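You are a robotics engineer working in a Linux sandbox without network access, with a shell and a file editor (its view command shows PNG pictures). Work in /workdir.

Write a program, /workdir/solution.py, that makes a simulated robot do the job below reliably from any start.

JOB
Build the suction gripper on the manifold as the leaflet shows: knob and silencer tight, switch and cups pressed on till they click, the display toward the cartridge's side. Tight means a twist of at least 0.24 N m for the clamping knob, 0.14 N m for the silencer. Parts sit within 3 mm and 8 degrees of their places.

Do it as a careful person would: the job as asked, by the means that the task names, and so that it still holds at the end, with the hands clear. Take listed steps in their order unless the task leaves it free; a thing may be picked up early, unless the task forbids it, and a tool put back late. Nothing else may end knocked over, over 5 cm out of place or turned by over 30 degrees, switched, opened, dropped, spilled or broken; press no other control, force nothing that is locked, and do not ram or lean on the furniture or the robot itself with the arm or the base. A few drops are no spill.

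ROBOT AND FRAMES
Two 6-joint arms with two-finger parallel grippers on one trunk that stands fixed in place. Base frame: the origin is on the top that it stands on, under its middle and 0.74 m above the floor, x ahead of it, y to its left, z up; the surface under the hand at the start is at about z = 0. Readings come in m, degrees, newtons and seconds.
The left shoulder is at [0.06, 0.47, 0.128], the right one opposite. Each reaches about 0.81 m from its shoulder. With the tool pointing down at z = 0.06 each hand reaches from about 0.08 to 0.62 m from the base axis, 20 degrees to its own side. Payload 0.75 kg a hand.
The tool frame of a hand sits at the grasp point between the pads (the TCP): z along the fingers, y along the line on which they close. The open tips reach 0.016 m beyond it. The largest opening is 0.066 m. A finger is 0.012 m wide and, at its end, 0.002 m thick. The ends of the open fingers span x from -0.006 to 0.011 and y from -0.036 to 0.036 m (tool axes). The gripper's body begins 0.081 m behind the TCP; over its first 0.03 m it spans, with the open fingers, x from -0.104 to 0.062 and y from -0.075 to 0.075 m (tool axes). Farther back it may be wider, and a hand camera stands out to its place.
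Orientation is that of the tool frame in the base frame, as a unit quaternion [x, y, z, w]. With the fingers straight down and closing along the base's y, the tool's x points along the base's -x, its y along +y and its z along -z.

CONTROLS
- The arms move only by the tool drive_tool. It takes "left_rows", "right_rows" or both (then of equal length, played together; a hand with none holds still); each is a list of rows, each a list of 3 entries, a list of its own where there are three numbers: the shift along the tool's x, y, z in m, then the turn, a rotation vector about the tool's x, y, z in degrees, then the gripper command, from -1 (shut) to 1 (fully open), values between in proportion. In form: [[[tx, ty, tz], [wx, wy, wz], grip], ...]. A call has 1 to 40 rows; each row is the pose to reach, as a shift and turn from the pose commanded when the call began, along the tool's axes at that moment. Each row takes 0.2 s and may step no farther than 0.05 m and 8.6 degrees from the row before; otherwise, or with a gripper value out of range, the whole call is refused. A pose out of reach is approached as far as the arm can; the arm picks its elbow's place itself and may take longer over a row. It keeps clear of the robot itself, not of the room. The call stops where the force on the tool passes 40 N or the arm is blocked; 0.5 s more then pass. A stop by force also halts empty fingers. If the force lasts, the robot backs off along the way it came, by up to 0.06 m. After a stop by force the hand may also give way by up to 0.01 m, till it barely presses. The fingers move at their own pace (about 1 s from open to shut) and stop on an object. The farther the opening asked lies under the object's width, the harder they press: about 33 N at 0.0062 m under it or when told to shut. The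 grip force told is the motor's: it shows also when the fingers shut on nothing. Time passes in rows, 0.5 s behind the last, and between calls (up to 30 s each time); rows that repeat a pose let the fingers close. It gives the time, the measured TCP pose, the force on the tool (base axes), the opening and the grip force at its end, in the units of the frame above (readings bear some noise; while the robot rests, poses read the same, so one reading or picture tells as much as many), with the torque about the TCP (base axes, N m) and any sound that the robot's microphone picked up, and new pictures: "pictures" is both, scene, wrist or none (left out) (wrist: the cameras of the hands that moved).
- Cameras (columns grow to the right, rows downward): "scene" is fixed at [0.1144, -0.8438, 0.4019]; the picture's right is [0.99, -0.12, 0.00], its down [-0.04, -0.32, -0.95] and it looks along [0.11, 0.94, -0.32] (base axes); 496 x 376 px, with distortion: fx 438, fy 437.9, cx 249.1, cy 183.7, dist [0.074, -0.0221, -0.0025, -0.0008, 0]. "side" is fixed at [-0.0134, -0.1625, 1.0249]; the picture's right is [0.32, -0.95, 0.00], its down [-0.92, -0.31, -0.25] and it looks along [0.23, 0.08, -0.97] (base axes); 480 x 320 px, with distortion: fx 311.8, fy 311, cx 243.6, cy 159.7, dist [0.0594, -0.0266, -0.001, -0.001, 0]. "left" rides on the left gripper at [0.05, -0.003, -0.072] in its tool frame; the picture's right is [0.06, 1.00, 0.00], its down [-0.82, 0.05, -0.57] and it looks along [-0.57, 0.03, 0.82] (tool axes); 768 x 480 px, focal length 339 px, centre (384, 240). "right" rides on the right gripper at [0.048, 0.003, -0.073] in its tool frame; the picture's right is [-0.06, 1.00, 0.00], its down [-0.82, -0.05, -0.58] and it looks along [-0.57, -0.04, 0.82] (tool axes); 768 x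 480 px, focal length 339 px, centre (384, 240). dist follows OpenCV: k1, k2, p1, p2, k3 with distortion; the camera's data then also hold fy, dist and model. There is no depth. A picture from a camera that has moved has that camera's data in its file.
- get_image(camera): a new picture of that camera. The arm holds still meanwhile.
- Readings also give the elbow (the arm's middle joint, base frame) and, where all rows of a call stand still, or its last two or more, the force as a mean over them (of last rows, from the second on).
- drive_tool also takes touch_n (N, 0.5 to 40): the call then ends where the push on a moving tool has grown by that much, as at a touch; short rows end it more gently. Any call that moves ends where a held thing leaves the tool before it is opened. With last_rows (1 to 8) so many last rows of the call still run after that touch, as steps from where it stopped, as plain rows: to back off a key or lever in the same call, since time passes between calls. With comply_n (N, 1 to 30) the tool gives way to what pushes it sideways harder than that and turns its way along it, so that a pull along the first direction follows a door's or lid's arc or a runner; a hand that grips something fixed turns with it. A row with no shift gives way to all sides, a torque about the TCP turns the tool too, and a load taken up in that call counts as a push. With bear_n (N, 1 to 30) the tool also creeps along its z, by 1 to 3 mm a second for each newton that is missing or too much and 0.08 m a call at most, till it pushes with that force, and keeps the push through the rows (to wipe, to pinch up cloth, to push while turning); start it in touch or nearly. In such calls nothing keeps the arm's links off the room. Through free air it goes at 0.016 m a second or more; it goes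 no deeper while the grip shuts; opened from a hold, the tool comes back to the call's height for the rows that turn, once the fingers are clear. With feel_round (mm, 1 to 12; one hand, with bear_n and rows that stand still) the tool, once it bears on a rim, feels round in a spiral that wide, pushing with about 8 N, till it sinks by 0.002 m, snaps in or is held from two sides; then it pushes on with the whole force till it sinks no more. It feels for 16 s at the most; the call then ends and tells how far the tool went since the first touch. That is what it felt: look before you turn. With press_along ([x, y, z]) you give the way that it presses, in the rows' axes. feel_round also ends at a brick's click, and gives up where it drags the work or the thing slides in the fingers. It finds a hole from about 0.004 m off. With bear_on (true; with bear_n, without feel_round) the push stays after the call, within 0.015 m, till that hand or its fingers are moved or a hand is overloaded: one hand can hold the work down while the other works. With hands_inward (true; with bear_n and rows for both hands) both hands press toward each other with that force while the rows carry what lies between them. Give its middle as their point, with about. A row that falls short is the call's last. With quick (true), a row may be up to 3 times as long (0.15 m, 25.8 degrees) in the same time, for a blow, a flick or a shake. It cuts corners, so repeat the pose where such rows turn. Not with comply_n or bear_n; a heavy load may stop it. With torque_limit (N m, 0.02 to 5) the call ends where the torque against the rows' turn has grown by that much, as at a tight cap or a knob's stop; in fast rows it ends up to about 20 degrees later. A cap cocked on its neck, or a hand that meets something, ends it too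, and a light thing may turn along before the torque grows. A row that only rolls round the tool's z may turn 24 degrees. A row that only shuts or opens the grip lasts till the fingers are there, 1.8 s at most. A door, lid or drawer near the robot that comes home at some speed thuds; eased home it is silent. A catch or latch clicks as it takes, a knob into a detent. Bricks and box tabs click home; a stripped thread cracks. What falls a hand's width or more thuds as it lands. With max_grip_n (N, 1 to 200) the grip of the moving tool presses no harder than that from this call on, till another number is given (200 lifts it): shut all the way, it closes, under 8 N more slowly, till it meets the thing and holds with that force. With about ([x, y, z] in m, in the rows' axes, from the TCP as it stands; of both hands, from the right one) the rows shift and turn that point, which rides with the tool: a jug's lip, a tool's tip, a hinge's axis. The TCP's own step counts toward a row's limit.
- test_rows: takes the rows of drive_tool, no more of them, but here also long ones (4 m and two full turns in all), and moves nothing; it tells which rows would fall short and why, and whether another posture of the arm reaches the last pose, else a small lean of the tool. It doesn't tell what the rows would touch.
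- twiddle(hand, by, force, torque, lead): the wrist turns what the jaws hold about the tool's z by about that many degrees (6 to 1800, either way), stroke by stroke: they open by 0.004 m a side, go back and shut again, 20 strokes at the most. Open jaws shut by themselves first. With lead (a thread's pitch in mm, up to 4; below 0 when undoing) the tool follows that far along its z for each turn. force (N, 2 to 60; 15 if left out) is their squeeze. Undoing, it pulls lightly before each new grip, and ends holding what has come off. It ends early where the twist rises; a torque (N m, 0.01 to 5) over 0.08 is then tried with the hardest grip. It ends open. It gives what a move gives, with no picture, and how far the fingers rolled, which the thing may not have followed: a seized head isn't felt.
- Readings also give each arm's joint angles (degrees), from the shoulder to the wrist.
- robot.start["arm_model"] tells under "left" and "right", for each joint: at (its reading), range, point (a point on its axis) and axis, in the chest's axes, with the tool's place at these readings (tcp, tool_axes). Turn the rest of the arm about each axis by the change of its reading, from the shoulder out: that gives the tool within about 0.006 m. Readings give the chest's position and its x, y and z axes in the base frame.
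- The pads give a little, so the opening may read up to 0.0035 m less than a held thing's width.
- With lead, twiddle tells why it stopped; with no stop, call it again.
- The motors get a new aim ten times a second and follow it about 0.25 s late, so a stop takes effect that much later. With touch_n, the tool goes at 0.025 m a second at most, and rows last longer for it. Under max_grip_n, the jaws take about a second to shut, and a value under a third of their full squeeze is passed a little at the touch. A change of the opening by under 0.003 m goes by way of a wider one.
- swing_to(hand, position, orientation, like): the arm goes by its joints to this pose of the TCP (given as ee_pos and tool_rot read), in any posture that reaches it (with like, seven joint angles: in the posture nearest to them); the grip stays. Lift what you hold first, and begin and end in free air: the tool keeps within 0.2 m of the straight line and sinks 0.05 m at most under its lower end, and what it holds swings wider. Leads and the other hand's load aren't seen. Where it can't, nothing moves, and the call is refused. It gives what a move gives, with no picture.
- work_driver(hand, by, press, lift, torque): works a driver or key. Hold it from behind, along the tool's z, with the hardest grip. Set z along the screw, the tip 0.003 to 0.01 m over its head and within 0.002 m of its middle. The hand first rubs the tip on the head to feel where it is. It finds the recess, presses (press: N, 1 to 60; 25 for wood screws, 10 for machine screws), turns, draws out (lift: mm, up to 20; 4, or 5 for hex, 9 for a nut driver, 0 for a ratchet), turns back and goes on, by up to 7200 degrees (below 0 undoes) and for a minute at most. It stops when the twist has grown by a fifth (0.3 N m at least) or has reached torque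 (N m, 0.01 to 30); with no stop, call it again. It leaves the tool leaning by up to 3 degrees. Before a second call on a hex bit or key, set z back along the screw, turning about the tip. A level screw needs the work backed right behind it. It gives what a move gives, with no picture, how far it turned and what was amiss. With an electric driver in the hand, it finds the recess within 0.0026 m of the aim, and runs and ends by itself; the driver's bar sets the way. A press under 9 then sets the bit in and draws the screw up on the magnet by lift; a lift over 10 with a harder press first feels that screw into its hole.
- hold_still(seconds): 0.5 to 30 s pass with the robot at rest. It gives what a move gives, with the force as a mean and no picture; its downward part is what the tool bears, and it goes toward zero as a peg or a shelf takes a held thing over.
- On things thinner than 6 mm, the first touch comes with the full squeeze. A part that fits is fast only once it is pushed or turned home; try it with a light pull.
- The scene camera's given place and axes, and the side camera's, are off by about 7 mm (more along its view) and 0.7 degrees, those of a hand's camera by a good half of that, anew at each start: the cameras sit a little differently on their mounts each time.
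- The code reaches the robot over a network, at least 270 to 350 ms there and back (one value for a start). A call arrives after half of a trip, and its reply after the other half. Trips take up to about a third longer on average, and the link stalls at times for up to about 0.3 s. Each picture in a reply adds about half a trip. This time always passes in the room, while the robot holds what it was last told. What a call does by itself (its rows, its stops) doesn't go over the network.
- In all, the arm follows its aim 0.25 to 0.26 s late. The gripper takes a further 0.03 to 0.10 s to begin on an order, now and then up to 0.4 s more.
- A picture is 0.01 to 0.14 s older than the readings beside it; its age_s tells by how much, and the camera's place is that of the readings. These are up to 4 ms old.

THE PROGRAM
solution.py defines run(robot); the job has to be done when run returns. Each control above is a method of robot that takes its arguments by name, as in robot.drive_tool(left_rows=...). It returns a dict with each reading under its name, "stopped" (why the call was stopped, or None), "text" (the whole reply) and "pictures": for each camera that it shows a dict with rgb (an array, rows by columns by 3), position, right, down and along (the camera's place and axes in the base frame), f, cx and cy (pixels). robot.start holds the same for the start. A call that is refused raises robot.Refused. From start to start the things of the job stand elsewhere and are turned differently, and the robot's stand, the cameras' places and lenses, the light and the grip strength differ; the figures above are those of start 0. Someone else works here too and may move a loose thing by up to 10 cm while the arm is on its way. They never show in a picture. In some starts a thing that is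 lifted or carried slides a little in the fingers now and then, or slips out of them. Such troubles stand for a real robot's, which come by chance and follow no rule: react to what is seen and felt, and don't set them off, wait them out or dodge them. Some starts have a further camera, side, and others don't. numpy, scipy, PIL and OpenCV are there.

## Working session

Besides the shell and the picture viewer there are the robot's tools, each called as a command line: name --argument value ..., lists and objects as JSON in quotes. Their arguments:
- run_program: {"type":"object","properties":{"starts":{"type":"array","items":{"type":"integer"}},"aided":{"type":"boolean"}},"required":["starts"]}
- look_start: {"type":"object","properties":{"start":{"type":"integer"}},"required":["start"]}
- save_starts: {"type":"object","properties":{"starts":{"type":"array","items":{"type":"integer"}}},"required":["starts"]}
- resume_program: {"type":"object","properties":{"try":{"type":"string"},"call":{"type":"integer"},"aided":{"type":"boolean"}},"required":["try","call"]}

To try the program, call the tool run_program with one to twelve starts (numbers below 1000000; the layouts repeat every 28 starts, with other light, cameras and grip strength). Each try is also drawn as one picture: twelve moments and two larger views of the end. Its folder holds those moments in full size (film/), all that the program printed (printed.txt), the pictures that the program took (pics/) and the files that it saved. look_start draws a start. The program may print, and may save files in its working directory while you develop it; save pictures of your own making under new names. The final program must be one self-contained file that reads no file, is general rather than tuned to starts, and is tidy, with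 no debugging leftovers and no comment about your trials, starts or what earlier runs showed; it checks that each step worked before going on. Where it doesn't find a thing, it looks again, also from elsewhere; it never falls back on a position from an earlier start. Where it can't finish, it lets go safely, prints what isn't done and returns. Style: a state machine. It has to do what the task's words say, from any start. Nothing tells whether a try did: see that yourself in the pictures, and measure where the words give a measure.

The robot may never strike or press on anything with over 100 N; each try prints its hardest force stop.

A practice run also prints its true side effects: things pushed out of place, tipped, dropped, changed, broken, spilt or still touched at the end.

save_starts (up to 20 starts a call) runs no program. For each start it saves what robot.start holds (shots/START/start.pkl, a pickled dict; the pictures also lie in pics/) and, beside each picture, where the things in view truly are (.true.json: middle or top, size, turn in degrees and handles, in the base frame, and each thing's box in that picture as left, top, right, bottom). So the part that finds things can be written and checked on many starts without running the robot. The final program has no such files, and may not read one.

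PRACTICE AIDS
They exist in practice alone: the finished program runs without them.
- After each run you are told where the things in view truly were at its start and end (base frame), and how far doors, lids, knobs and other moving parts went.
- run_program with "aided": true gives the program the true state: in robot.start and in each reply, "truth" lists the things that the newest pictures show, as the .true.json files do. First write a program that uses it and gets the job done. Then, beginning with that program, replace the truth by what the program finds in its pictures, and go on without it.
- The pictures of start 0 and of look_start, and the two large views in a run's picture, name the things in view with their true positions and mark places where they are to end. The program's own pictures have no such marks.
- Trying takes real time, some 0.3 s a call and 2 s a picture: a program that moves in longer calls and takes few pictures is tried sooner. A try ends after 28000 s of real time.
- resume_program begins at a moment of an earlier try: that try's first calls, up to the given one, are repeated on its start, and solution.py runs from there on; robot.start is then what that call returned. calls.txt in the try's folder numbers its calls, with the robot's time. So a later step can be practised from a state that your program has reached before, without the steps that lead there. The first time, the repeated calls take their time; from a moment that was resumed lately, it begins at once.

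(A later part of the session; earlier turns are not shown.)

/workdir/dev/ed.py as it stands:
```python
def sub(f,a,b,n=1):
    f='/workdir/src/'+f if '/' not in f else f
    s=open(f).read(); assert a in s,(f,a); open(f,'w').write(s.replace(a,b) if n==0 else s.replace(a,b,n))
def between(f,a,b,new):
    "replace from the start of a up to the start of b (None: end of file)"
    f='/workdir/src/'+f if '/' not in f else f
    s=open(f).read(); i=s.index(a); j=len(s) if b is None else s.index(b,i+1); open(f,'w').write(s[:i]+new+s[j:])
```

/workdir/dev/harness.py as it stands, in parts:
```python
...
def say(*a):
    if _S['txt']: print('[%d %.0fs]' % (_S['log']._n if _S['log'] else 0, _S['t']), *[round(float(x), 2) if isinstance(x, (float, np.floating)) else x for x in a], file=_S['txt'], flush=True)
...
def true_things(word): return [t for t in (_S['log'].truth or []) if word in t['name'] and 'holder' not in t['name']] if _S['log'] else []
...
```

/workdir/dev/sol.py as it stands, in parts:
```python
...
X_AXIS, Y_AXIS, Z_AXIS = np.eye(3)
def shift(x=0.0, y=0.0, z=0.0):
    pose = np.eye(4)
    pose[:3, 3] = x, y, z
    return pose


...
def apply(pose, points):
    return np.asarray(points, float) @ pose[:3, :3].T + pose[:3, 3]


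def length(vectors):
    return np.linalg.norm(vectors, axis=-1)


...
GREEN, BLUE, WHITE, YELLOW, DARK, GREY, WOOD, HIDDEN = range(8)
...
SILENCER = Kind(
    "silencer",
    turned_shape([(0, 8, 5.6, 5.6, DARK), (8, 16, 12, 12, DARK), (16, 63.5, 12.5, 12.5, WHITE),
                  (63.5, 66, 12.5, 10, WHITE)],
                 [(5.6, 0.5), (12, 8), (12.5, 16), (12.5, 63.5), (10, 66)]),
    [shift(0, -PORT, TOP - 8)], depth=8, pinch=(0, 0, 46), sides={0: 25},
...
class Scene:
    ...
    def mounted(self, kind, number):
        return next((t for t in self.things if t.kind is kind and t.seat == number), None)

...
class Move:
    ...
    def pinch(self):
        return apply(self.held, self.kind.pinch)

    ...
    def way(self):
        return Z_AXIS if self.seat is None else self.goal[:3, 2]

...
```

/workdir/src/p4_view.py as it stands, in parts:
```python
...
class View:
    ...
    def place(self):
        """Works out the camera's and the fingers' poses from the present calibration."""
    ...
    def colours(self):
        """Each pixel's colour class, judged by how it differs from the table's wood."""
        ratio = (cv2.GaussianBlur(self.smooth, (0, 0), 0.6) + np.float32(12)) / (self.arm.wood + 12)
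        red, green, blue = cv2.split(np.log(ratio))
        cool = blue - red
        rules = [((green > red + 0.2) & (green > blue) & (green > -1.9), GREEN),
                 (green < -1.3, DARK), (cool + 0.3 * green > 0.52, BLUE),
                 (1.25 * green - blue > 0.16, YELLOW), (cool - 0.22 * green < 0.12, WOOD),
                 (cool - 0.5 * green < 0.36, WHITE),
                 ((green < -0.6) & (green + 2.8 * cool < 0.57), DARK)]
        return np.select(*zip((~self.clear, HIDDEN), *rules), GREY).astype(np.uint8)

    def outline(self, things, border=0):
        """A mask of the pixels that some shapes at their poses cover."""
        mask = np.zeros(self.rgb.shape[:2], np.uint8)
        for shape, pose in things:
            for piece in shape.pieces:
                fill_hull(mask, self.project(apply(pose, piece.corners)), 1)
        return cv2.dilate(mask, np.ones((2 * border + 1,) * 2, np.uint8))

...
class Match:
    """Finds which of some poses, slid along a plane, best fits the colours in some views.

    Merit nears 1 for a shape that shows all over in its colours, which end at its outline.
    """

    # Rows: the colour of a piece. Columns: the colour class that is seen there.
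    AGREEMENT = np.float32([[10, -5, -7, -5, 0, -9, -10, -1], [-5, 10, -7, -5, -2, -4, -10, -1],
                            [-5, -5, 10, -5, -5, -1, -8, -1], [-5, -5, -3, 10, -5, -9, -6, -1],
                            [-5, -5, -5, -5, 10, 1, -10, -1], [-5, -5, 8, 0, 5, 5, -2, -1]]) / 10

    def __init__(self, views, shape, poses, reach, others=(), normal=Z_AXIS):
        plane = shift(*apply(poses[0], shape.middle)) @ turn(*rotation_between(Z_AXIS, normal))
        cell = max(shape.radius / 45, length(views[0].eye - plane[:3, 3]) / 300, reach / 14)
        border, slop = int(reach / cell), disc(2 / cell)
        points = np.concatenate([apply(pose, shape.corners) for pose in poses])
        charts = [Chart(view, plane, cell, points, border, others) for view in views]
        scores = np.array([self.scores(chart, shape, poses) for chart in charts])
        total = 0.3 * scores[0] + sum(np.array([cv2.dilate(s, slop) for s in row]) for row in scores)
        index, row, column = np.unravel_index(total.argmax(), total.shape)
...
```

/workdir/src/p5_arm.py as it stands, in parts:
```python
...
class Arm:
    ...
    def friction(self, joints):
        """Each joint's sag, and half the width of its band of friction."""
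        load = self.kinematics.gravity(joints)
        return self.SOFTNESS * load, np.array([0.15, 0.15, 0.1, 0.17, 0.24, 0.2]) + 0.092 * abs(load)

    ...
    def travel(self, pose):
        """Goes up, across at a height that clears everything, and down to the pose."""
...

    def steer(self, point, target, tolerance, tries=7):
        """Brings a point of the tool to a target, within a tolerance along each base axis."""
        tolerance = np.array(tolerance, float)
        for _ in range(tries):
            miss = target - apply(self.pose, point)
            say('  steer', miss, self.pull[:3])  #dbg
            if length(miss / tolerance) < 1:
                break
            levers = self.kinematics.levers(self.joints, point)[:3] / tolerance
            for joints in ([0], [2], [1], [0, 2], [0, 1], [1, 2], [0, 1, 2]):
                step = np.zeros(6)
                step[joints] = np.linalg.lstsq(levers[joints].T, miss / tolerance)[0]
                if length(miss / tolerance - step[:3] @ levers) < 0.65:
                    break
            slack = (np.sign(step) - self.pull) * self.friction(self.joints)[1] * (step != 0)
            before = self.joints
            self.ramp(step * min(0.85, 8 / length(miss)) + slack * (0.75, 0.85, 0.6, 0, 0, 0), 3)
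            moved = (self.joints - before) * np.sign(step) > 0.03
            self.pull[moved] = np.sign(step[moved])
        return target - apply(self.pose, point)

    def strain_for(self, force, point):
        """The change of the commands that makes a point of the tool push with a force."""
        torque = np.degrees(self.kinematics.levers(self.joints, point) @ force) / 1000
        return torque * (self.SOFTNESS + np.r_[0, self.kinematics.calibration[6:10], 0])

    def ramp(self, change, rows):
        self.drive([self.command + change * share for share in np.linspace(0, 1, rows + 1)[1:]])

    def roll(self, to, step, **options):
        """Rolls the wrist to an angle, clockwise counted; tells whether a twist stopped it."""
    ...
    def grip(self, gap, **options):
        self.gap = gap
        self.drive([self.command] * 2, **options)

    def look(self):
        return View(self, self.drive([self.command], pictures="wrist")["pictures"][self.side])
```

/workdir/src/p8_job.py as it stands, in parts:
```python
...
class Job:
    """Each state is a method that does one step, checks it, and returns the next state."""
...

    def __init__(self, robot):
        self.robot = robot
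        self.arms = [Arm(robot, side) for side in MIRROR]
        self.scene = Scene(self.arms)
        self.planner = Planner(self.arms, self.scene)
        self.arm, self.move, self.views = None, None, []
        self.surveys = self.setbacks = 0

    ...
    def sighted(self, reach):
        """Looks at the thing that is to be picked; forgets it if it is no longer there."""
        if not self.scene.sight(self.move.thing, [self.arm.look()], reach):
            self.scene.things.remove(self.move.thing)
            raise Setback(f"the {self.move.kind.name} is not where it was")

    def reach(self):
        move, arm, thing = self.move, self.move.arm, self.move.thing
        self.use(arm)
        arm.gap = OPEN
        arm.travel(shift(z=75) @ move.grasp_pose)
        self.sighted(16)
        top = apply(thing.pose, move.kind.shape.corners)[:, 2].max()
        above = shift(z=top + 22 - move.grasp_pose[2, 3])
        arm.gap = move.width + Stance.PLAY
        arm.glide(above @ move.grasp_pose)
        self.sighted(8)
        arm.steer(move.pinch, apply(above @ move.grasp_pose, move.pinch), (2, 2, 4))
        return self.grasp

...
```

View /workdir/v/a.png

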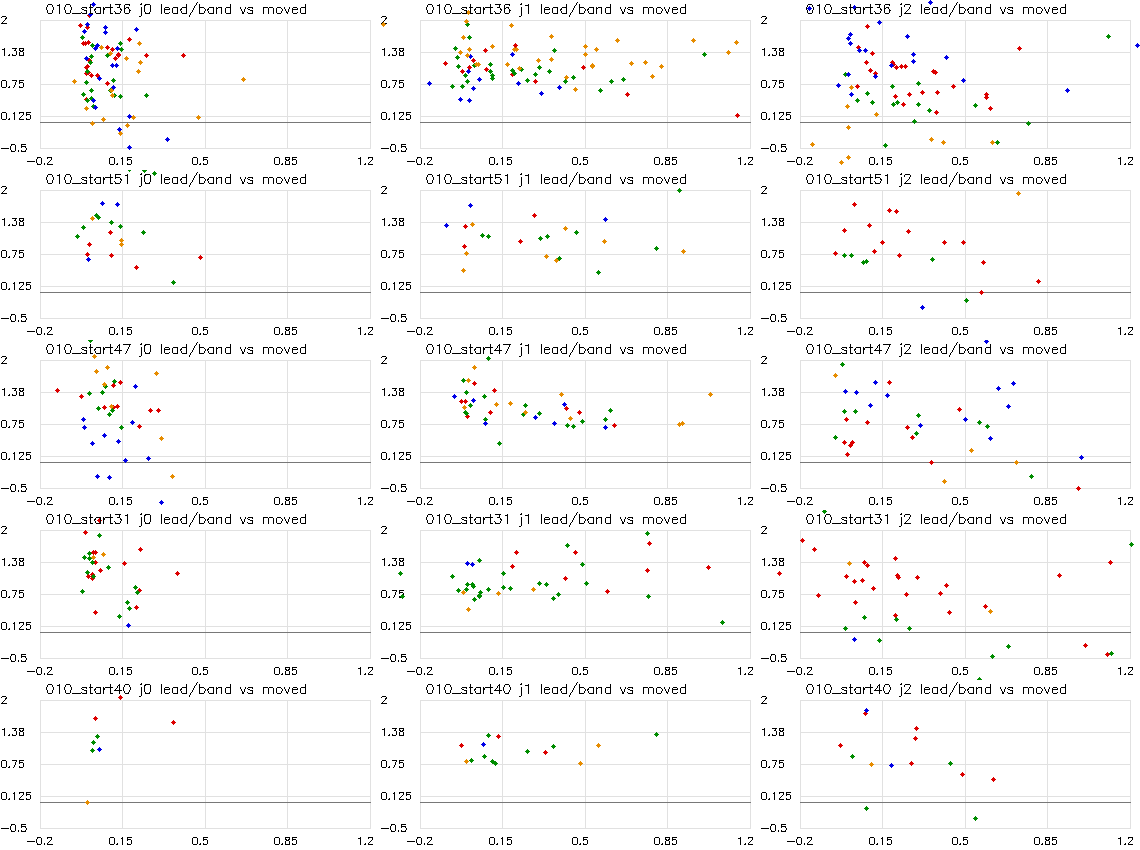

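```bash
cd /workdir/runs; grep -h 'THINGS\|calibrated\|spotted' 010_start40/dbg.txt | cut -c1-400 | head -3; grep 'knob' 010_start40/dbg.txt | head -4;  sed -n '/STATE insert knob/,$p' 010_start31/dbg.txt | grep -v 'steer\|stops so' | cut -c1-200 | head -30; sed -n '/STATE insert silencer/,/STATE release/p' 010_start36/dbg.txt | grep -v 'steer\|>>' | sed 's/(right hand).*one//' | cut -c1-200; tail -n1 010_*/dbg.txt | grep real
```

```text
[48 98s] spotted ['left', 'left', 'right']
[82 182s] calibrated ['l', 'l', 'r', 'r', 'r', 'r', 'r', 'r', 'r', 'r', 'r', 'l', 'l', 'l', 'l', 'l', 'l', 'l', 'l'] [380.44  -4.54  -0.43] [ 2.   0.5  1.1  1.1  2.5  2.6  2.1  9.7  1.3 12.   2.6  1.5  1.9  1.2  3.1  2.5  1.   2.3  1.6  1.5  5.3]
[82 182s] THINGS cup(72,-181,14|0) cup(358,-422,13|0) cup(438,-122,13|0) cup(311,-100,13|0) cro(412,203,6|0) swi(255,73,21|0) sil(196,374,34|0) car(387,273,11|86) plu(435,-33,25|0) plu(279,7,26|0) plu(242,-138,26|0) plu(165,80,26|0) kno(158,15,20|180) missing []
[82 182s]   find knob 0.5 [159.74  13.06  20.65]
[82 182s] sight knob 0.51 0.35 455 [0. 0. 0.] [-0.7  -0.49 -0.55 -0.01 -0.   -0.  ]
[82 182s]   find knob 0.29 [ 344.29 -168.29   13.65]
[82 182s]   find knob 0.25 [218.08 169.28  13.65]
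[287 581s] STATE insert knob
[288 582s] pushed 3.8 2.0 [ 0.85 -1.16  4.81 -0.78 -7.21 -0.07] F [-5.3  4.7 -4.9] open 33.7
[289 585s] wiggled [ 0.99 -1.17  4.82 -0.78 -7.21 -0.06] F [ 4.1 -6.   7. ] open 33.7
[289 585s] STATE screw knob
[291 589s]    >> drive_tool stopped in row 8 (left hand): the held thing left the tool; the commanded pose is now the measured one
[291 589s]   roll -150 -127.9 stopped in row 8 (left hand): the held thing left the tool; the commanded pose is now the measured one [401.87 -15.05 100.91] T [-0.02 -0.09 -0.02] F [ 4.5 -6.   0.2] 1.0
[292 594s]   roll 150 150.4 None [399.48 -16.33  95.03] T [ 0.11 -0.04 -0.  ] F [ 4.9 -8.6  1.7] 0.0
[294 599s]   roll -150 -148.7 None [393.   -21.25 107.1 ] T [0.06 0.12 0.08] F [-5.1  3.2 -2.2] 43.5
[299 608s] SETBACK the knob has left its thread
[299 608s] STATE recover knob
[303 614s] STATE look_near knob
[312 639s]   find knob 0.35 [ 396.84 -153.17   28.65]
[312 639s] sight knob 0.31 0.35 212 [0.   2.16 0.  ] [ 0.77  1.12 -0.56  0.02 -0.01 -0.  ]
[312 639s]   find knob 0.32 [ 396.57 -154.     28.65]
[312 639s] sight knob 0.31 0.3 212 [0.   2.17 0.  ] [ 0.69  0.85 -1.04  0.01 -0.04 -0.  ]
[312 639s]   find knob 0.23 [481.83  33.54  17.88]
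[312 639s] sight knob 0.24 0.35 78 [ 0.   -0.92  0.  ] [ 1.52 -1.56  0.07 -0.93  0.73  3.54]
[312 639s] sight knob 0.18 0.24 217 [1.23 2.47 0.  ] [ 0.7   0.54  1.48  0.03 -0.01 -0.  ]
[312 639s] sight knob 0.05 0.19 221 [-1.4  1.4  0. ] [-0.56 -0.97  0.89 -0.01  0.01  0.  ]
[312 639s] sight knob 0.17 0.25 216 [ 0.   -1.29  0.  ] [ 1.65  1.21  1.39 -1.42 -0.02 -6.13]
[312 639s] sight knob -0.04 0.25 60 [0.   0.95 0.  ] [-0.2  -1.86 -0.36  0.01 -0.02 -0.  ]
[312 639s] THINGS cup(463,-116,13|0) cup(151,117,13|0) cup(314,-399,11|0) cup(169,-318,12|0) sil(418,336,33|0) swi(219,125,22|0) plu(219,-3,24|0) plu(222,-69,22|0) plu(296,-137,26|0) plu(480,-221,24|0
[312 639s] STATE choose knob
[312 639s] STATE survey None
[355 731s] STATE search None
[355 731s]   find knob 0.22 [649.47 166.72  20.65]
[355 731s] sight knob 0.21 0.18 435 [2.71 0.   0.  ] [ 0.91  3.67 -0.21  0.02 -0.02  0.  ]
[355 731s] sight knob 0.07 0.07 384 [-1.09 -2.18  0.  ] [ 0.1   0.56  1.84 -0.01 -0.01 -0.  ]
[355 731s] sight knob 0.14 0.14 426 [-1.01  0.    0.  ] [-0.74 -0.67 -2.65 -0.04  0.01 -0.  ]
[355 731s] sight knob 0.14 0.12 423 [-1.04  0.    0.  ] [-0.03 -0.3  -0.69 -0.02 -0.01 -0.  ]
[348 756s] STATE insert silencer
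[349 757s] pushed 8.9 2.0 [ 1.57  0.17  5.97  0.21 -4.24 -0.09] F [-3.9  8.4  4.3] open 23.5
[350 760s] wiggled [ 1.37  0.13  5.94  0.13 -3.89  0.03] F [-4.7  8.8  2.5] open 23.5
[350 760s] STATE screw silencer
[352 765s]   roll -150 -149.1 None [333.19 -49.92 103.95] T [-0.09  0.04  0.17] F [-3.5  8.5 -0.1] 24.1
[353 771s]   roll 150 149.5 None [333.31 -50.3  102.25] T [ 0.12 -0.19 -0.05] F [0.2 0.1 5.6] 23.8
[355 777s]   roll -150 -149.8 None [332.79 -50.82  95.94] T [-0.05 -0.06 -0.02] F [ 3.2 -4.6  0.2] 32.6
[359 787s]   roll 150 149.4 None [333.52 -50.2  101.75] T [-0.12  0.05 -0.01] F [-3.3  5.4 -4.1] 23.8
[361 792s]   roll -150 -149.8 None [332.99 -51.02  96.24] T [ 0.04  0.09 -0.01] F [ 0.2 -1.2 -1.5] 33.0
[367 807s]   roll 150 149.6 None [333.52 -50.11 112.36] T [-0.06  0.12 -0.04] F [-2.5  4.5 -6. ] 23.8
[369 812s]   roll -150 -149.8 None [333.39 -51.02 112.96] T [ 0.08  0.06 -0.03] F [ 1.9 -2.8 -1.1] 32.6
[375 827s]   roll 150 149.4 None [333.82 -50.7  110.25] T [-0.07 -0.18 -0.05] F [ 3.3 -7.   2. ] 24.1
[377 832s]   roll -150 -149.7 None [335.08 -51.41 116.55] T [ 0.07  0.03 -0.02] F [-2.3  5.2 -1.3] 33.0
[383 846s]   roll 150 64.1 stopped in row 16 (left hand): the torque grew by the amount asked; the commanded pose is now the measured one [333.9  -49.03  95.61] T [0.16 0.17 0.18] F [ 2.4 -2.7  2.6] 2
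[385 850s]   roll -150 -150.9 None [333.88 -50.4   97.52] T [ 0.01 -0.13  0.  ] F [ 1.6 -3.6  1. ] 33.0
[391 859s]   roll -30 -146.2 stopped in row 3 (left hand): the torque grew by the amount asked; the commanded pose is now the measured one [332.88 -51.71 100.41] T [-0.15 -0.11  0.01] F [ 2.7 -3.9  3.
[391 859s] STATE release silencer
[225 591s] real 500.31 cpu 86.64
[490 1061s] real 860.71 cpu 74.68
[710 1457s] real 1265.39 cpu 81.94
[203 444s] real 411.03 cpu 59.2
[528 1208s] real 975.71 cpu 71.28
[501 1172s] real 948.56 cpu 70.97
```

```bash
cd /workdir/dev && python3 - <<'E'
from ed import *
between('p4_view.py','        cool = blue - red','    def outline','''        cool, yellow = blue - red, 1.25 * green - blue > 0.16
        wood = (cool - 0.22 * green < 0.12) & (green > -1.3) & ~yellow & self.clear
        sums = cv2.resize(np.dstack([green * wood, wood]), (48, 30), interpolation=cv2.INTER_AREA)
        sums = cv2.GaussianBlur(sums, (0, 0), 3)
        light = green - cv2.resize(sums[..., 0] / (sums[..., 1] + 0.002), green.shape[::-1])
        rules = [(~self.clear, HIDDEN), (wood, WOOD),
                 ((green > red + 0.2) & (green > blue) & (light > -1.8), GREEN),
                 (light < -1.2, DARK), (cool + 0.3 * green > 0.52, BLUE), (yellow, YELLOW),
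                 (cool - 0.5 * light < 0.36, WHITE),
                 ((light < -0.55) & (light + 2.8 * cool < 0.65), DARK)]
        return np.select(*zip(*rules), GREY).astype(np.uint8)

''')
sub('p4_view.py','''[(~self.clear, HIDDEN), (wood, WOOD),
                 ((green > red + 0.2) & (green > blue) & (light > -1.8), GREEN),
''','''[(~self.clear, HIDDEN),
                 ((green > red + 0.2) & (green > blue) & (light > -1.8), GREEN), (wood, WOOD),
''')
between('p4_view.py','    AGREEMENT = ','    def __init__','''    AGREEMENT = np.float32([[10, -5, -7, -5, 0, -9, -10, -1], [-5, 10, -7, -5, -2, -4, -10, -1],
                            [-5, -5, 10, -5, -3, 3, -8, -1], [-5, -5, -3, 10, -5, -9, -6, -1],
                            [-5, -5, -5, -5, 10, 4, -10, -1], [-5, -5, 8, 0, 4, 4, -2, -1]]) / 10

''')
between('p5_arm.py','    def steer(','    def strain_for','''    def steer(self, point, target, tolerance, tries=9):
        """Brings a point of the tool to a target, within a tolerance along each base axis.

        It notes by how much each joint's command has to lead for it to move either way. That
        lead is capped, so a hand that has met something does not go on to press hard.
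        """
        sag, band = self.friction(self.joints)
        most = 1.7 * band + 0.15
        leads = self.command - self.joints + (np.array([[-1], [1]]) - self.pull) * band * 0.62
        for _ in range(tries):
            miss = target - apply(self.pose, point)
            say('  steer', miss, self.pull[:3])  #dbg
            if length(miss / tolerance) < 1:
                break
            levers = self.kinematics.levers(self.joints, point)[:3] / tolerance
            for chosen in ([0], [2], [1], [0, 2], [0, 1], [1, 2], [0, 1, 2]):
                step = np.linalg.lstsq(levers[chosen].T, miss / tolerance)[0]
                if length(miss / tolerance - step @ levers[chosen]) < 0.65:
                    break
            before, command, ways = self.joints, self.command.copy(), np.sign(step)
            used = (step > 0).astype(int), chosen
            command[chosen] = before[chosen] + leads[used] + step * min(0.85, 8 / length(miss))
            self.ramp(command - self.command, 3)
            stuck = (self.joints - before)[chosen] * ways < 0.04
            self.pull[chosen] = np.where(stuck, self.pull[chosen], ways)
            leads[used] = (self.command - self.joints)[chosen] + stuck * ways * band[chosen] * 0.12
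            leads = np.clip(leads, -sag - most, -sag + most)
        return target - apply(self.pose, point)

    def relax(self, force=np.zeros(3)):
        """Aims the joints at the middle of their friction, so a shaken hand stays in its place."""
        command = self.joints - self.friction(self.joints)[0] + self.strain_for(force, np.zeros(3))
        self.ramp(command - self.command, 2)
        self.pull = np.zeros(6)

''')
sub('p8_job.py','arm.travel(shift(z=75) @ move.grasp_pose)','arm.travel(shift(z=25) @ move.grasp_pose @ shift(z=-55))')
sub('p8_job.py','''        self.sighted(16)
        top''','''        self.sighted(16)
        top''')
E
cat > x_torque.py <<'E'
def screw(self):
    move, arm, kind = self.move, self.arm, self.move.kind
    pads = Z_AXIS * move.pinch[2]; total = 0; sg = arm.kinematics.sign
    for stroke in range(8):
        arm.relax(-Z_AXIS * 1.5); say('relaxed', arm.pose[:3, 3], arm.force)
        a0 = sg * arm.joints[5]
        snug = arm.roll(130, 12, torque_limit=0.06)
        total += sg * arm.joints[5] - a0; say('total', total)
        if snug: break
        arm.grip(move.width + 8); say('opened', arm.pose[:3, 3], arm.force)
        arm.roll(-150, 23)
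        arm.look(); say('true', true_things(kind.name))
        arm.steer(pads, apply(move.goal, kind.pinch + Z_AXIS * 2), np.array((1.2, 1.2, 2.5)), tries=4)
        arm.grip(0); say('closed', arm.pose[:3, 3], arm.force)
    arm.grip(move.width + 8); arm.roll(-100, 23); arm.look(); say('true', true_things(kind.name))
    arm.steer(pads, apply(move.goal, kind.pinch), np.array((1.2, 1.2, 2.5)), tries=4); arm.grip(0); arm.relax()
    for d in [-1] * 5 + [-5] * 6 + [3] * 32 + [10] * 8:
        arm.roll(sg * arm.command[5] + d, 20); arm.look(); t = true_things(kind.name)
        say('CURVE', sg * arm.command[5], sg * arm.joints[5], arm.torque[2], t and t[0]['yaw'], t and t[0]['centre'][2])
        if 'crack' in arm.heard: break
    return self.release
Job.screw = screw
def go(job):
    state = job.screw
    while not job.scene.mounted(SILENCER, 0):
        say('STATE', state.__name__); state = state()
E
python3 build.py resume 010_start36 289 x_torque.py; sed -n 288,293p ../runs/010_start36/calls.txt | cut -c1-150
```

```text
screw
1878 lines
288 615.9 s drive_tool
289 619.0 s drive_tool
290 620.2 s drive_tool
291 623.2 s drive_tool
292 630.6 s drive_tool
293 632.1 s drive_tool
```

```bash
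cd /workdir && wc -l src/* dev/*.py && cat dev/x_torque.py
```

```text
    14 src/p0_head.py
    73 src/p1_geom.py
   231 src/p2_shapes.py
   123 src/p3_kin.py
   364 src/p4_view.py
   197 src/p5_arm.py
   172 src/p6_scene.py
   186 src/p7_plan.py
   410 src/p8_job.py
    17 dev/a3.py
    30 dev/ba0.py
    20 dev/build.py
    65 dev/common.py
    13 dev/e1.py
    21 dev/e2.py
    45 dev/e3.py
    47 dev/e4.py
     7 dev/ed.py
    41 dev/ef.py
    49 dev/fing.py
    16 dev/fr.py
    55 dev/harness.py
    37 dev/kin.py
    21 dev/kin2.py
    76 dev/mf.py
    59 dev/prof.py
    72 dev/rp.py
  1846 dev/sol.py
    16 dev/t1.py
     9 dev/t10.py
     5 dev/t11.py
    21 dev/t12.py
    35 dev/t13.py
    28 dev/t14.py
    18 dev/t15.py
    25 dev/t16.py
    25 dev/t17.py
    20 dev/t18.py
    10 dev/t19.py
     5 dev/t2.py
    26 dev/t20.py
     8 dev/t3.py
    17 dev/t4.py
    15 dev/t5.py
    14 dev/t6.py
    15 dev/t7.py
    11 dev/t8.py
    12 dev/t9.py
    75 dev/x_lib.py
    26 dev/x_torque.py
  4743 total
def screw(self):
    move, arm, kind = self.move, self.arm, self.move.kind
    pads = Z_AXIS * move.pinch[2]; total = 0; sg = arm.kinematics.sign
    for stroke in range(8):
        arm.relax(-Z_AXIS * 1.5); say('relaxed', arm.pose[:3, 3], arm.force)
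        a0 = sg * arm.joints[5]
        snug = arm.roll(130, 12, torque_limit=0.06)
        total += sg * arm.joints[5] - a0; say('total', total)
        if snug: break
        arm.grip(move.width + 8); say('opened', arm.pose[:3, 3], arm.force)
        arm.roll(-150, 23)
        arm.look(); say('true', true_things(kind.name))
        arm.steer(pads, apply(move.goal, kind.pinch + Z_AXIS * 2), np.array((1.2, 1.2, 2.5)), tries=4)
        arm.grip(0); say('closed', arm.pose[:3, 3], arm.force)
    arm.grip(move.width + 8); arm.roll(-100, 23); arm.look(); say('true', true_things(kind.name))
    arm.steer(pads, apply(move.goal, kind.pinch), np.array((1.2, 1.2, 2.5)), tries=4); arm.grip(0); arm.relax()
    for d in [-1] * 5 + [-5] * 6 + [3] * 32 + [10] * 8:
        arm.roll(sg * arm.command[5] + d, 20); arm.look(); t = true_things(kind.name)
        say('CURVE', sg * arm.command[5], sg * arm.joints[5], arm.torque[2], t and t[0]['yaw'], t and t[0]['centre'][2])
        if 'crack' in arm.heard: break
    return self.release
Job.screw = screw
def go(job):
    state = job.screw
    while not job.scene.mounted(SILENCER, 0):
        say('STATE', state.__name__); state = state()
```

```bash
cd /workdir && cat src/p8_job.py
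```

```text
# ---------------------------------------------------------------- the state machine


class Job:
    """Each state is a method that does one step, checks it, and returns the next state."""

    SURVEY = ((540, 50, -90), (460, 70, 45), (300, 70, -45), (180, 120, -45), (180, 80, 45),
              (160, 30, 0), (220, 20, -45), (420, 20, 45), (380, 10, 45), (380, -10, 90))
    ROUND_MANIFOLD = ((230, 0, 30), (200, -60, 10), (190, -120, 0), (210, -45, 35), (190, 0, 0),
                      (210, 45, 35), (190, 60, 5), (190, 120, 0))
    PATIENCE = 7

    def __init__(self, robot):
        self.robot = robot
        self.arms = [Arm(robot, side) for side in MIRROR]
        self.scene = Scene(self.arms)
        self.planner = Planner(self.arms, self.scene)
        self.arm, self.move, self.views = None, None, []
        self.surveys = self.setbacks = 0

    def run(self, state=None):
        state = state or self.survey
        while state:
            checkpoint(self, state)  #dbg
            try:
                state = state()
            except (Setback, self.robot.Refused) as setback:
                print(f"Setback: {setback}.")
                say('SETBACK', setback)  #dbg
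                self.setbacks += 1
                state = self.recover if self.setbacks < self.PATIENCE + 5 else None
        for kind, number in self.scene.open_seats():
            print(f"Not done: {kind.name} {number + 1} of {len(kind.seats)} is not mounted.")

    # -- looking round

    def use(self, arm):
        """Makes an arm the working one, and parks the other on its own side."""
        if self.arm is not arm:
            other = self.arms[1 - self.arms.index(arm)]
            other.travel(self.overhead(other, 300, 0))
            self.arm = arm

    def overhead(self, arm, radius, azimuth, yaw=0):
        kinematics = arm.kinematics
        x, y, _ = kinematics.shoulder + heading(kinematics.sign * azimuth) * radius
        return kinematics.within_reach(tool_pose((x, y, 230), kinematics.sign * (azimuth + yaw)))

    def look_at(self, target, viewpoints):
        """Yields pictures of a target, clear of the fingers, from the viewpoints in reach."""
        kinematics = self.arm.kinematics
        azimuth = bearing(target - kinematics.shoulder)
        terrain, hand = Terrain(self.scene, self.scene.solids()), np.concatenate(hand_points(OPEN))
        for distance, yaw, pitch in viewpoints:
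            pose = (tool_pose(target, azimuth + yaw, pitch) @ turn(y=-22) @ shift(z=-distance)
                    @ turn(y=22) @ shift(-48, 0, 73))
            for lean in range(0, 60, 2):
                leaned = turned_about(pose, target, -lean * heading(azimuth + 90))
                leaned[2, 3] = max(leaned[2, 3], 150)
                if (kinematics.margin(leaned) > 1 and leaned[2, 2] < -0.7
                        and terrain.crowding(leaned[None], hand) == 0):
                    self.arm.travel(leaned)
                    yield self.arm.look()
                    break

    def survey(self):
        """Both hands take pictures of the whole table, from other angles at each new try."""
        self.views = []
        for arm in self.arms:
            self.use(arm)
            arm.gap = OPEN
            for radius, azimuth, yaw in self.SURVEY:
                arm.travel(self.overhead(arm, radius, azimuth, wrap(yaw + 80 * self.surveys, 240)))
                self.views.append(arm.look())
                note('view', tag='survey')  #dbg
        self.surveys += 1
        return self.search if self.arm.wood is not None else self.calibrate

    def calibrate(self):
        scene, calibration = self.scene, self.scene.calibration
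        for arm in self.arms:
            fits = {view: fit_fingers(view) for view in self.views if view.arm is arm}
            calibration.add_fingers(*max(fits.items(), key=lambda item: item[1].quality))
        calibration.solve()
        for view in self.views:
            view.place()
            if fit := spot_manifold(view):
                calibration.add_manifold(view, fit)
        say('spotted', [s[0].side for s in calibration.sightings])  #dbg
        if not calibration.sightings:
            return self.survey if self.surveys < 3 else self.finish
        calibration.solve()
        for arm in reversed(self.arms):
            self.use(arm)
            for view in self.look_at(apply(scene.manifold, Z_AXIS * TOP), self.ROUND_MANIFOLD):
                note('view', tag='calib')  #dbg
                self.views.append(view)
                fit = fit_manifold(view, scene.manifold, reaches=(14, 10, 6, 4, 3, 2.5))
                if fit.quality > 0.62 or (fit := spot_manifold(view)):
                    calibration.add_manifold(view, fit)
                    calibration.solve()
        say('calibrated', [s[0].side[0] for s in calibration.sightings], calibration.place, np.array([length(m) for m, _ in calibration.equations()]).round(1))  #dbg
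        note('cal', place=calibration.place, cal=[a.kinematics.calibration for a in self.arms], mount=[a.mount for a in self.arms])  #dbg
        for view in self.views:
            view.place()
        for arm in self.arms:
            arm.wood = table_colour([view for view in self.views if view.arm is arm])
        scene.map_leaflet(self.views)
        return self.search

    def search(self):
        self.scene.search(self.views)
        self.scene.map_clutter(self.views)
        TRUE_COMPARE(self.scene)  #dbg
        if not self.scene.missing():
            self.surveys = 0
        return self.choose

    def look_near(self):
        """Looks for a lost thing round the place where it last was."""
        place = self.move.thing.middle * (1, 1, 0)
        self.scene.search(list(self.look_at(place, [(300, yaw, 0) for yaw in (-130, -45, 45, 130)])))
        TRUE_COMPARE(self.scene)  #dbg
        return self.choose

    def inspect(self):
        """Looks at the switch from the side until it is clear where its display is."""
        switch, views = self.scene.loose(SWITCH)[0], []
        self.use(min(self.arms, key=lambda arm: length(arm.kinematics.shoulder - switch.middle)))
        for view in self.look_at(switch.middle, [(230, yaw, 25) for yaw in (0, 70, 140, -70, -140)]):
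            views.append(view)
            if self.scene.sight(switch, [view], 12):
                self.scene.find_display(switch, views)
                if switch.side_known and len(views) > 1:
                    break
        if not switch.side_known:
            self.scene.things.remove(switch)
            raise Setback("the switch's display was not seen")
        return self.choose

    def choose(self):
        """Plans the next move, in the order of the leaflet."""
        scene, planner, self.move = self.scene, self.planner, None
        if not scene.open_seats():
            return self.review
        kind, number = scene.open_seats()[0]
        if self.setbacks < self.PATIENCE and scene.missing():
            if self.surveys < (2 if scene.loose(kind) else 4):
                return self.survey
        if self.setbacks >= self.PATIENCE or not scene.loose(kind):
            return self.finish
        if not all(thing.side_known for thing in scene.loose(kind)):
            return self.inspect
        blockers = (thing for thing in scene.loose() if thing.kind is not kind
                    and not scene.mounted(CROSS, 0) and planner.in_the_way(thing))
        if blocker := next(blockers, None):
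            self.move = planner.next_move(blocker, 0, may_mount=False)
        else:
            moves = [planner.next_move(thing, number) for thing in scene.loose(kind)]
            self.move = min(moves, key=lambda move: move.cost)
        say('PLAN', self.move.thing.kind.name, self.move.arm.side, 'seat', self.move.seat, 'cost', self.move.cost, np.array(self.move.info), 'from', self.move.thing.middle, 'to', self.move.goal[:3, 3])  #dbg
        return self.reach

    # -- picking and carrying

    def sighted(self, reach):
        """Looks at the thing that is to be picked; forgets it if it is no longer there."""
        if not self.scene.sight(self.move.thing, [self.arm.look()], reach):
            self.scene.things.remove(self.move.thing)
            raise Setback(f"the {self.move.kind.name} is not where it was")

    def reach(self):
        move, arm, thing = self.move, self.move.arm, self.move.thing
        self.use(arm)
        arm.gap = OPEN
        arm.travel(shift(z=25) @ move.grasp_pose @ shift(z=-55))
        self.sighted(16)
        top = apply(thing.pose, move.kind.shape.corners)[:, 2].max()
        above = shift(z=top + 22 - move.grasp_pose[2, 3])
        arm.gap = move.width + Stance.PLAY
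        arm.glide(above @ move.grasp_pose)
        self.sighted(8)
        arm.steer(move.pinch, apply(above @ move.grasp_pose, move.pinch), (2, 2, 4))
        return self.grasp

    def grasp(self):
        move, arm, thing = self.move, self.arm, self.move.thing
        arm.glide(shift(z=3) @ move.grasp_pose, 10)
        self.sighted(5)
        arm.steer(move.pinch, apply(move.grasp_pose, move.pinch), (0.9, 0.9, 1.3))
        move.origin = thing.pose @ move.spin
        move.held = inverse(arm.pose) @ move.origin
        move.held[1, 3] -= move.pinch[1]
        arm.grip(0, max_grip_n=200)
        say('gripped', arm.opening, move.width)  #dbg
        if not -4.5 < arm.opening - move.width < 1:
            raise Setback(f"the fingers did not close well on the {move.kind.name}")
        move.holding = True
        self.find_held(arm.look())
        return self.carry

    def find_held(self, view):
        """Sees how the part sits in the fingers, in which it may have slid."""
        move, shape = self.move, self.move.kind.shape
        if view.opening < move.width / 2:
            raise Setback(f"the {move.kind.name} slipped out of the fingers")
        frame, pose = view.tool @ shift(*move.pinch), view.tool @ move.held
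        fit = Fit([view], shape, pose, frame, (1.5, 0.7, 1, 0.6, 0.6, 1.5), (), (8, 5, 3, 2))
        poses = [frame @ shift(z=slide) @ turn(y=tilt) @ inverse(frame) @ pose
                 for tilt in (0, -7, 7, -14, 14) for slide in (0, -3, 3, 6, 10)]
        match = Match([view], shape, poses, 6, normal=unit(view.eye - frame[:3, 3]))
        slid = Fit([view], shape, match.pose, frame, (2, 1, 3, 1, 4, 1.5), (), (8, 5, 3, 2))
        say('held', fit.quality, fit.count, fit.twist, 'slid', match.merit, slid.quality, to_twist(inverse(frame) @ slid.pose @ inverse(pose) @ frame), 'open', view.opening)  #dbg
        note('view', tag='held', things=[(move.kind.name, fit.pose), (move.kind.name, slid.pose)], prior=pose)  #dbg
        if slid.quality > fit.quality + 0.15:
            fit = slid
        if fit.quality > 0.4:
            move.held = inverse(view.tool) @ fit.pose
        move.thing.pose = view.tool @ move.held
        TRUE_REPORT(self.scene, move.thing)  #dbg

    def carry(self):
        move, arm = self.move, self.arm
        arm.glide(shift(z=25) @ arm.pose, 10)
        arm.travel(move.tool_at(move.depth + 25))
        return self.set_down if move.seat is None else self.align

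    def set_down(self):
        move, arm = self.move, self.arm
        self.find_held(arm.look())
        arm.glide(move.tool_at(5), 8)
        arm.steer(move.foot, move.goal[:3, 3] - Z_AXIS * 0.7, (5, 5, 0.9), tries=3)
        move.thing.pose = shift(*(apply(arm.pose, move.foot) - move.goal[:3, 3])[:2]) @ move.goal
        return self.release

    # -- mounting

    def aim(self):
        """Sees the held part and its seat in one picture."""
        move, scene, kind = self.move, self.scene, self.move.kind
        view = self.arm.look()
        self.find_held(view)
        shape, pose, seat = MANIFOLD, scene.manifold, kind.seats[move.seat]
        cross = kind in (KNOB, PLUNGER, CUP) and scene.mounted(CROSS, 0)
        if cross:
            shape, pose, seat = CROSS.shape, cross.pose, inverse(CROSS.seats[0]) @ seat
        fit = Fit([view], shape, pose, shift(*apply(pose @ seat, Z_AXIS * kind.depth)),
                  (2, 2, 1, 0.4, 0.4, 1), scene.solids(cross or MANIFOLD), (8, 5, 3, 2))
        say('base', fit.quality, fit.count, fit.twist)  #dbg
        note('view', tag='base', things=[('cross plate' if cross else 'manifold', fit.pose)])  #dbg
        seat = (fit.pose if fit.quality > 0.4 else pose) @ seat
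        spin = bearing((inverse(seat) @ move.goal)[:3, 0])
        move.goal = seat @ turn(z=spin if kind.is_round else 90 * round(spin / 90))

    def align(self):
        move, arm = self.move, self.arm
        way = abs(move.goal[:3, 2])
        self.aim()
        arm.glide(move.tool_at(move.depth + 8), 6)
        arm.steer(move.foot, apply(move.goal, Z_AXIS * (move.depth + 7)), 1.2 + 1.5 * way)
        self.aim()
        miss = arm.steer(move.foot, apply(move.goal, Z_AXIS * (move.depth + 3)), 0.5 + way)
        self.report('aligned')  #dbg
        if length(miss * (1 - way)) > 2:
            raise Setback(f"the {move.kind.name} did not come in line with its seat")
        return self.insert

    def report(self, text):  #dbg
        say(text, to_twist(inverse(self.move.goal) @ self.arm.pose @ self.move.held), 'F', self.arm.force, 'open', self.arm.opening)  #dbg

    def height(self):
        """How far the held part is from its seat, along its way in."""
        return apply(inverse(self.move.goal) @ self.arm.pose, self.move.foot)[2]

    def push(self, distance, force, rows=3):
        """Sends the held part on toward its seat, and adds a force to that."""
        arm, foot, way = self.arm, self.move.foot, -self.move.goal[:3, 2]
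        change = sum(arm.step_for(way * distance, foot, 0.4)) + arm.strain_for(way * force, foot)
        arm.ramp(change, rows)
        self.report('pushed %.1f %.1f' % (distance, force))  #dbg

    def wiggle(self, force):
        """Pushes the part's foot round to all sides, so that it slips off a rim."""
        move, arm = self.move, self.arm
        ways = heading(np.arange(10) * 45.0) @ move.goal[:3, :3].T
        strains = [arm.strain_for(way * force, move.foot) for way in ways]
        arm.drive([*(arm.command + strains), arm.command])
        self.report('wiggled')  #dbg

    def insert(self):
        move, kind = self.move, self.move.kind
        self.arm.heard = ""
        self.push(self.height() - move.depth + 6, 2, 4)
        if kind.torque:
            self.wiggle(2.5)
            return self.screw
        for force in (2.5, 4, 5.5):
            if self.height() > move.depth - 3.5 and "snap" not in self.arm.heard:
                self.wiggle(force)
        if self.height() > move.depth - 2 and not kind.clicks:
            raise Setback(f"the {kind.name} did not find its way in")
        return self.slide if kind is CARTRIDGE else self.press

    def slide(self):
        """Slides the cartridge along its bore, shaking it free where it jams."""
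        move, arm, jams = self.move, self.arm, 0
        while (before := self.height()) > 4:
            target = move.tool_at(max(0, before - 12))
            change = arm.kinematics.readings_for(target) - arm.kinematics.readings_for(arm.pose)
            arm.ramp(change * (0.5 if jams else 1), 3)
            self.report('slid')  #dbg
            if self.height() > before - 2:
                self.wiggle(5)
            jams = jams + 1 if self.height() > before - 2 else 0
            if jams > 3:
                raise Setback("the cartridge jammed in its bore")
        return self.press

    def press(self):
        """Presses the part home, harder step by step, and checks how deep it sits."""
        arm, kind = self.arm, self.move.kind
        if kind is not CARTRIDGE:
            self.push(kind.depth - 6, 0, 2)
        relaxed = arm.command
        for _ in range(round(kind.force / 5)):
            self.push(0, 5, 2)
            if "snap" in arm.heard:
                break
            if kind.clicks or self.height() > 3:
                self.wiggle(3)
        arm.ramp(relaxed - arm.command, 3)
        self.report('eased')  #dbg
        if "snap" not in arm.heard if kind.clicks else self.height() > 4:
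            raise Setback(f"the {kind.name} did not go home")
        return self.release

    def screw(self):
        """Runs the part down stroke by stroke with a light grip, then tightens it slowly."""
        move, arm, kind = self.move, self.arm, self.move.kind
        snug, pads = False, Z_AXIS * move.pinch[2]
        arm.grip(0, max_grip_n=15)
        arm.roll(-150, 20)
        for _ in range(14):
            if snug and arm.roll(-30, 3, torque_limit=kind.torque):
                return self.release
            snug = arm.roll(150, 15, torque_limit=0.1)
            arm.grip(move.width + 8)
            arm.roll(-150, 23)
            arm.steer(pads, apply(move.goal, kind.pinch + Z_AXIS * 2), (1.2, 1.2, 2.5), tries=4)
            arm.grip(0, max_grip_n=200 if snug else 15)
            if arm.opening < move.width - 5:
                raise Setback(f"the {kind.name} has left its thread")
        raise Setback(f"the {kind.name} did not get tight")

    def release(self):
        move, arm, thing = self.move, self.arm, self.move.thing
        if move.seat is not None:
            seat = self.scene.seat(move.kind, move.seat)
            thing.seat, thing.pose = move.seat, shift(*move.goal[:3, 3] - seat[:3, 3]) @ seat
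        move.holding = False
        arm.grip(move.width + Stance.PLAY)
        self.report('let go')  #dbg
        arm.glide(shift(z=65) @ arm.pose)
        return self.check

    def check(self):
        """Looks whether the part has stayed where it was put."""
        thing = self.move.thing
        self.arm.grip(OPEN)
        if thing.seat is None:
            self.sighted(12)
        elif self.scene.in_seat(thing, [self.arm.look()]):
            self.setbacks = 0
        TRUE_REPORT(self.scene, thing)  #dbg
        return self.choose

    # -- setbacks and the end

    def recover(self):
        """Backs a held part out to try again or put it back; else lifts the empty hand clear."""
        move, arm, scene = self.move, self.arm, self.scene
        if move and move.holding and arm.opening > 4:
            move.tries += 1
            if length(apply(arm.pose, move.foot) - move.goal[:3, 3]) < move.depth + 20:
                arm.glide(shift(*move.way * (move.depth + 15 - self.height())) @ arm.pose, 8)
            if move.tries > 1:
                move.goal, move.seat = move.origin, None
            return self.carry
        arm.grip(max(arm.opening, move.width + Stance.PLAY if move else OPEN))
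        arm.travel(shift(z=max(0, CLEAR - arm.pose[2, 3])) @ arm.pose)
        arm.gap = OPEN
        if move and move.holding:
            move.thing.pose, move.holding = arm.pose @ move.held, False
            scene.things.remove(move.thing)
        return self.look_near if move and move.thing not in scene.things else self.choose

    def review(self):
        top = apply(self.scene.manifold, Z_AXIS * 90)
        for view in self.look_at(top, [(260, yaw, 30) for yaw in (-50, 0, 50)]):
            for thing in self.scene.things:
                self.scene.in_seat(thing, [view])
            note('view', tag='final')  #dbg
        return self.finish

    def finish(self):
        self.arm.travel(self.overhead(self.arm, 300, 0))


def run(robot):
    Job(robot).run()
```

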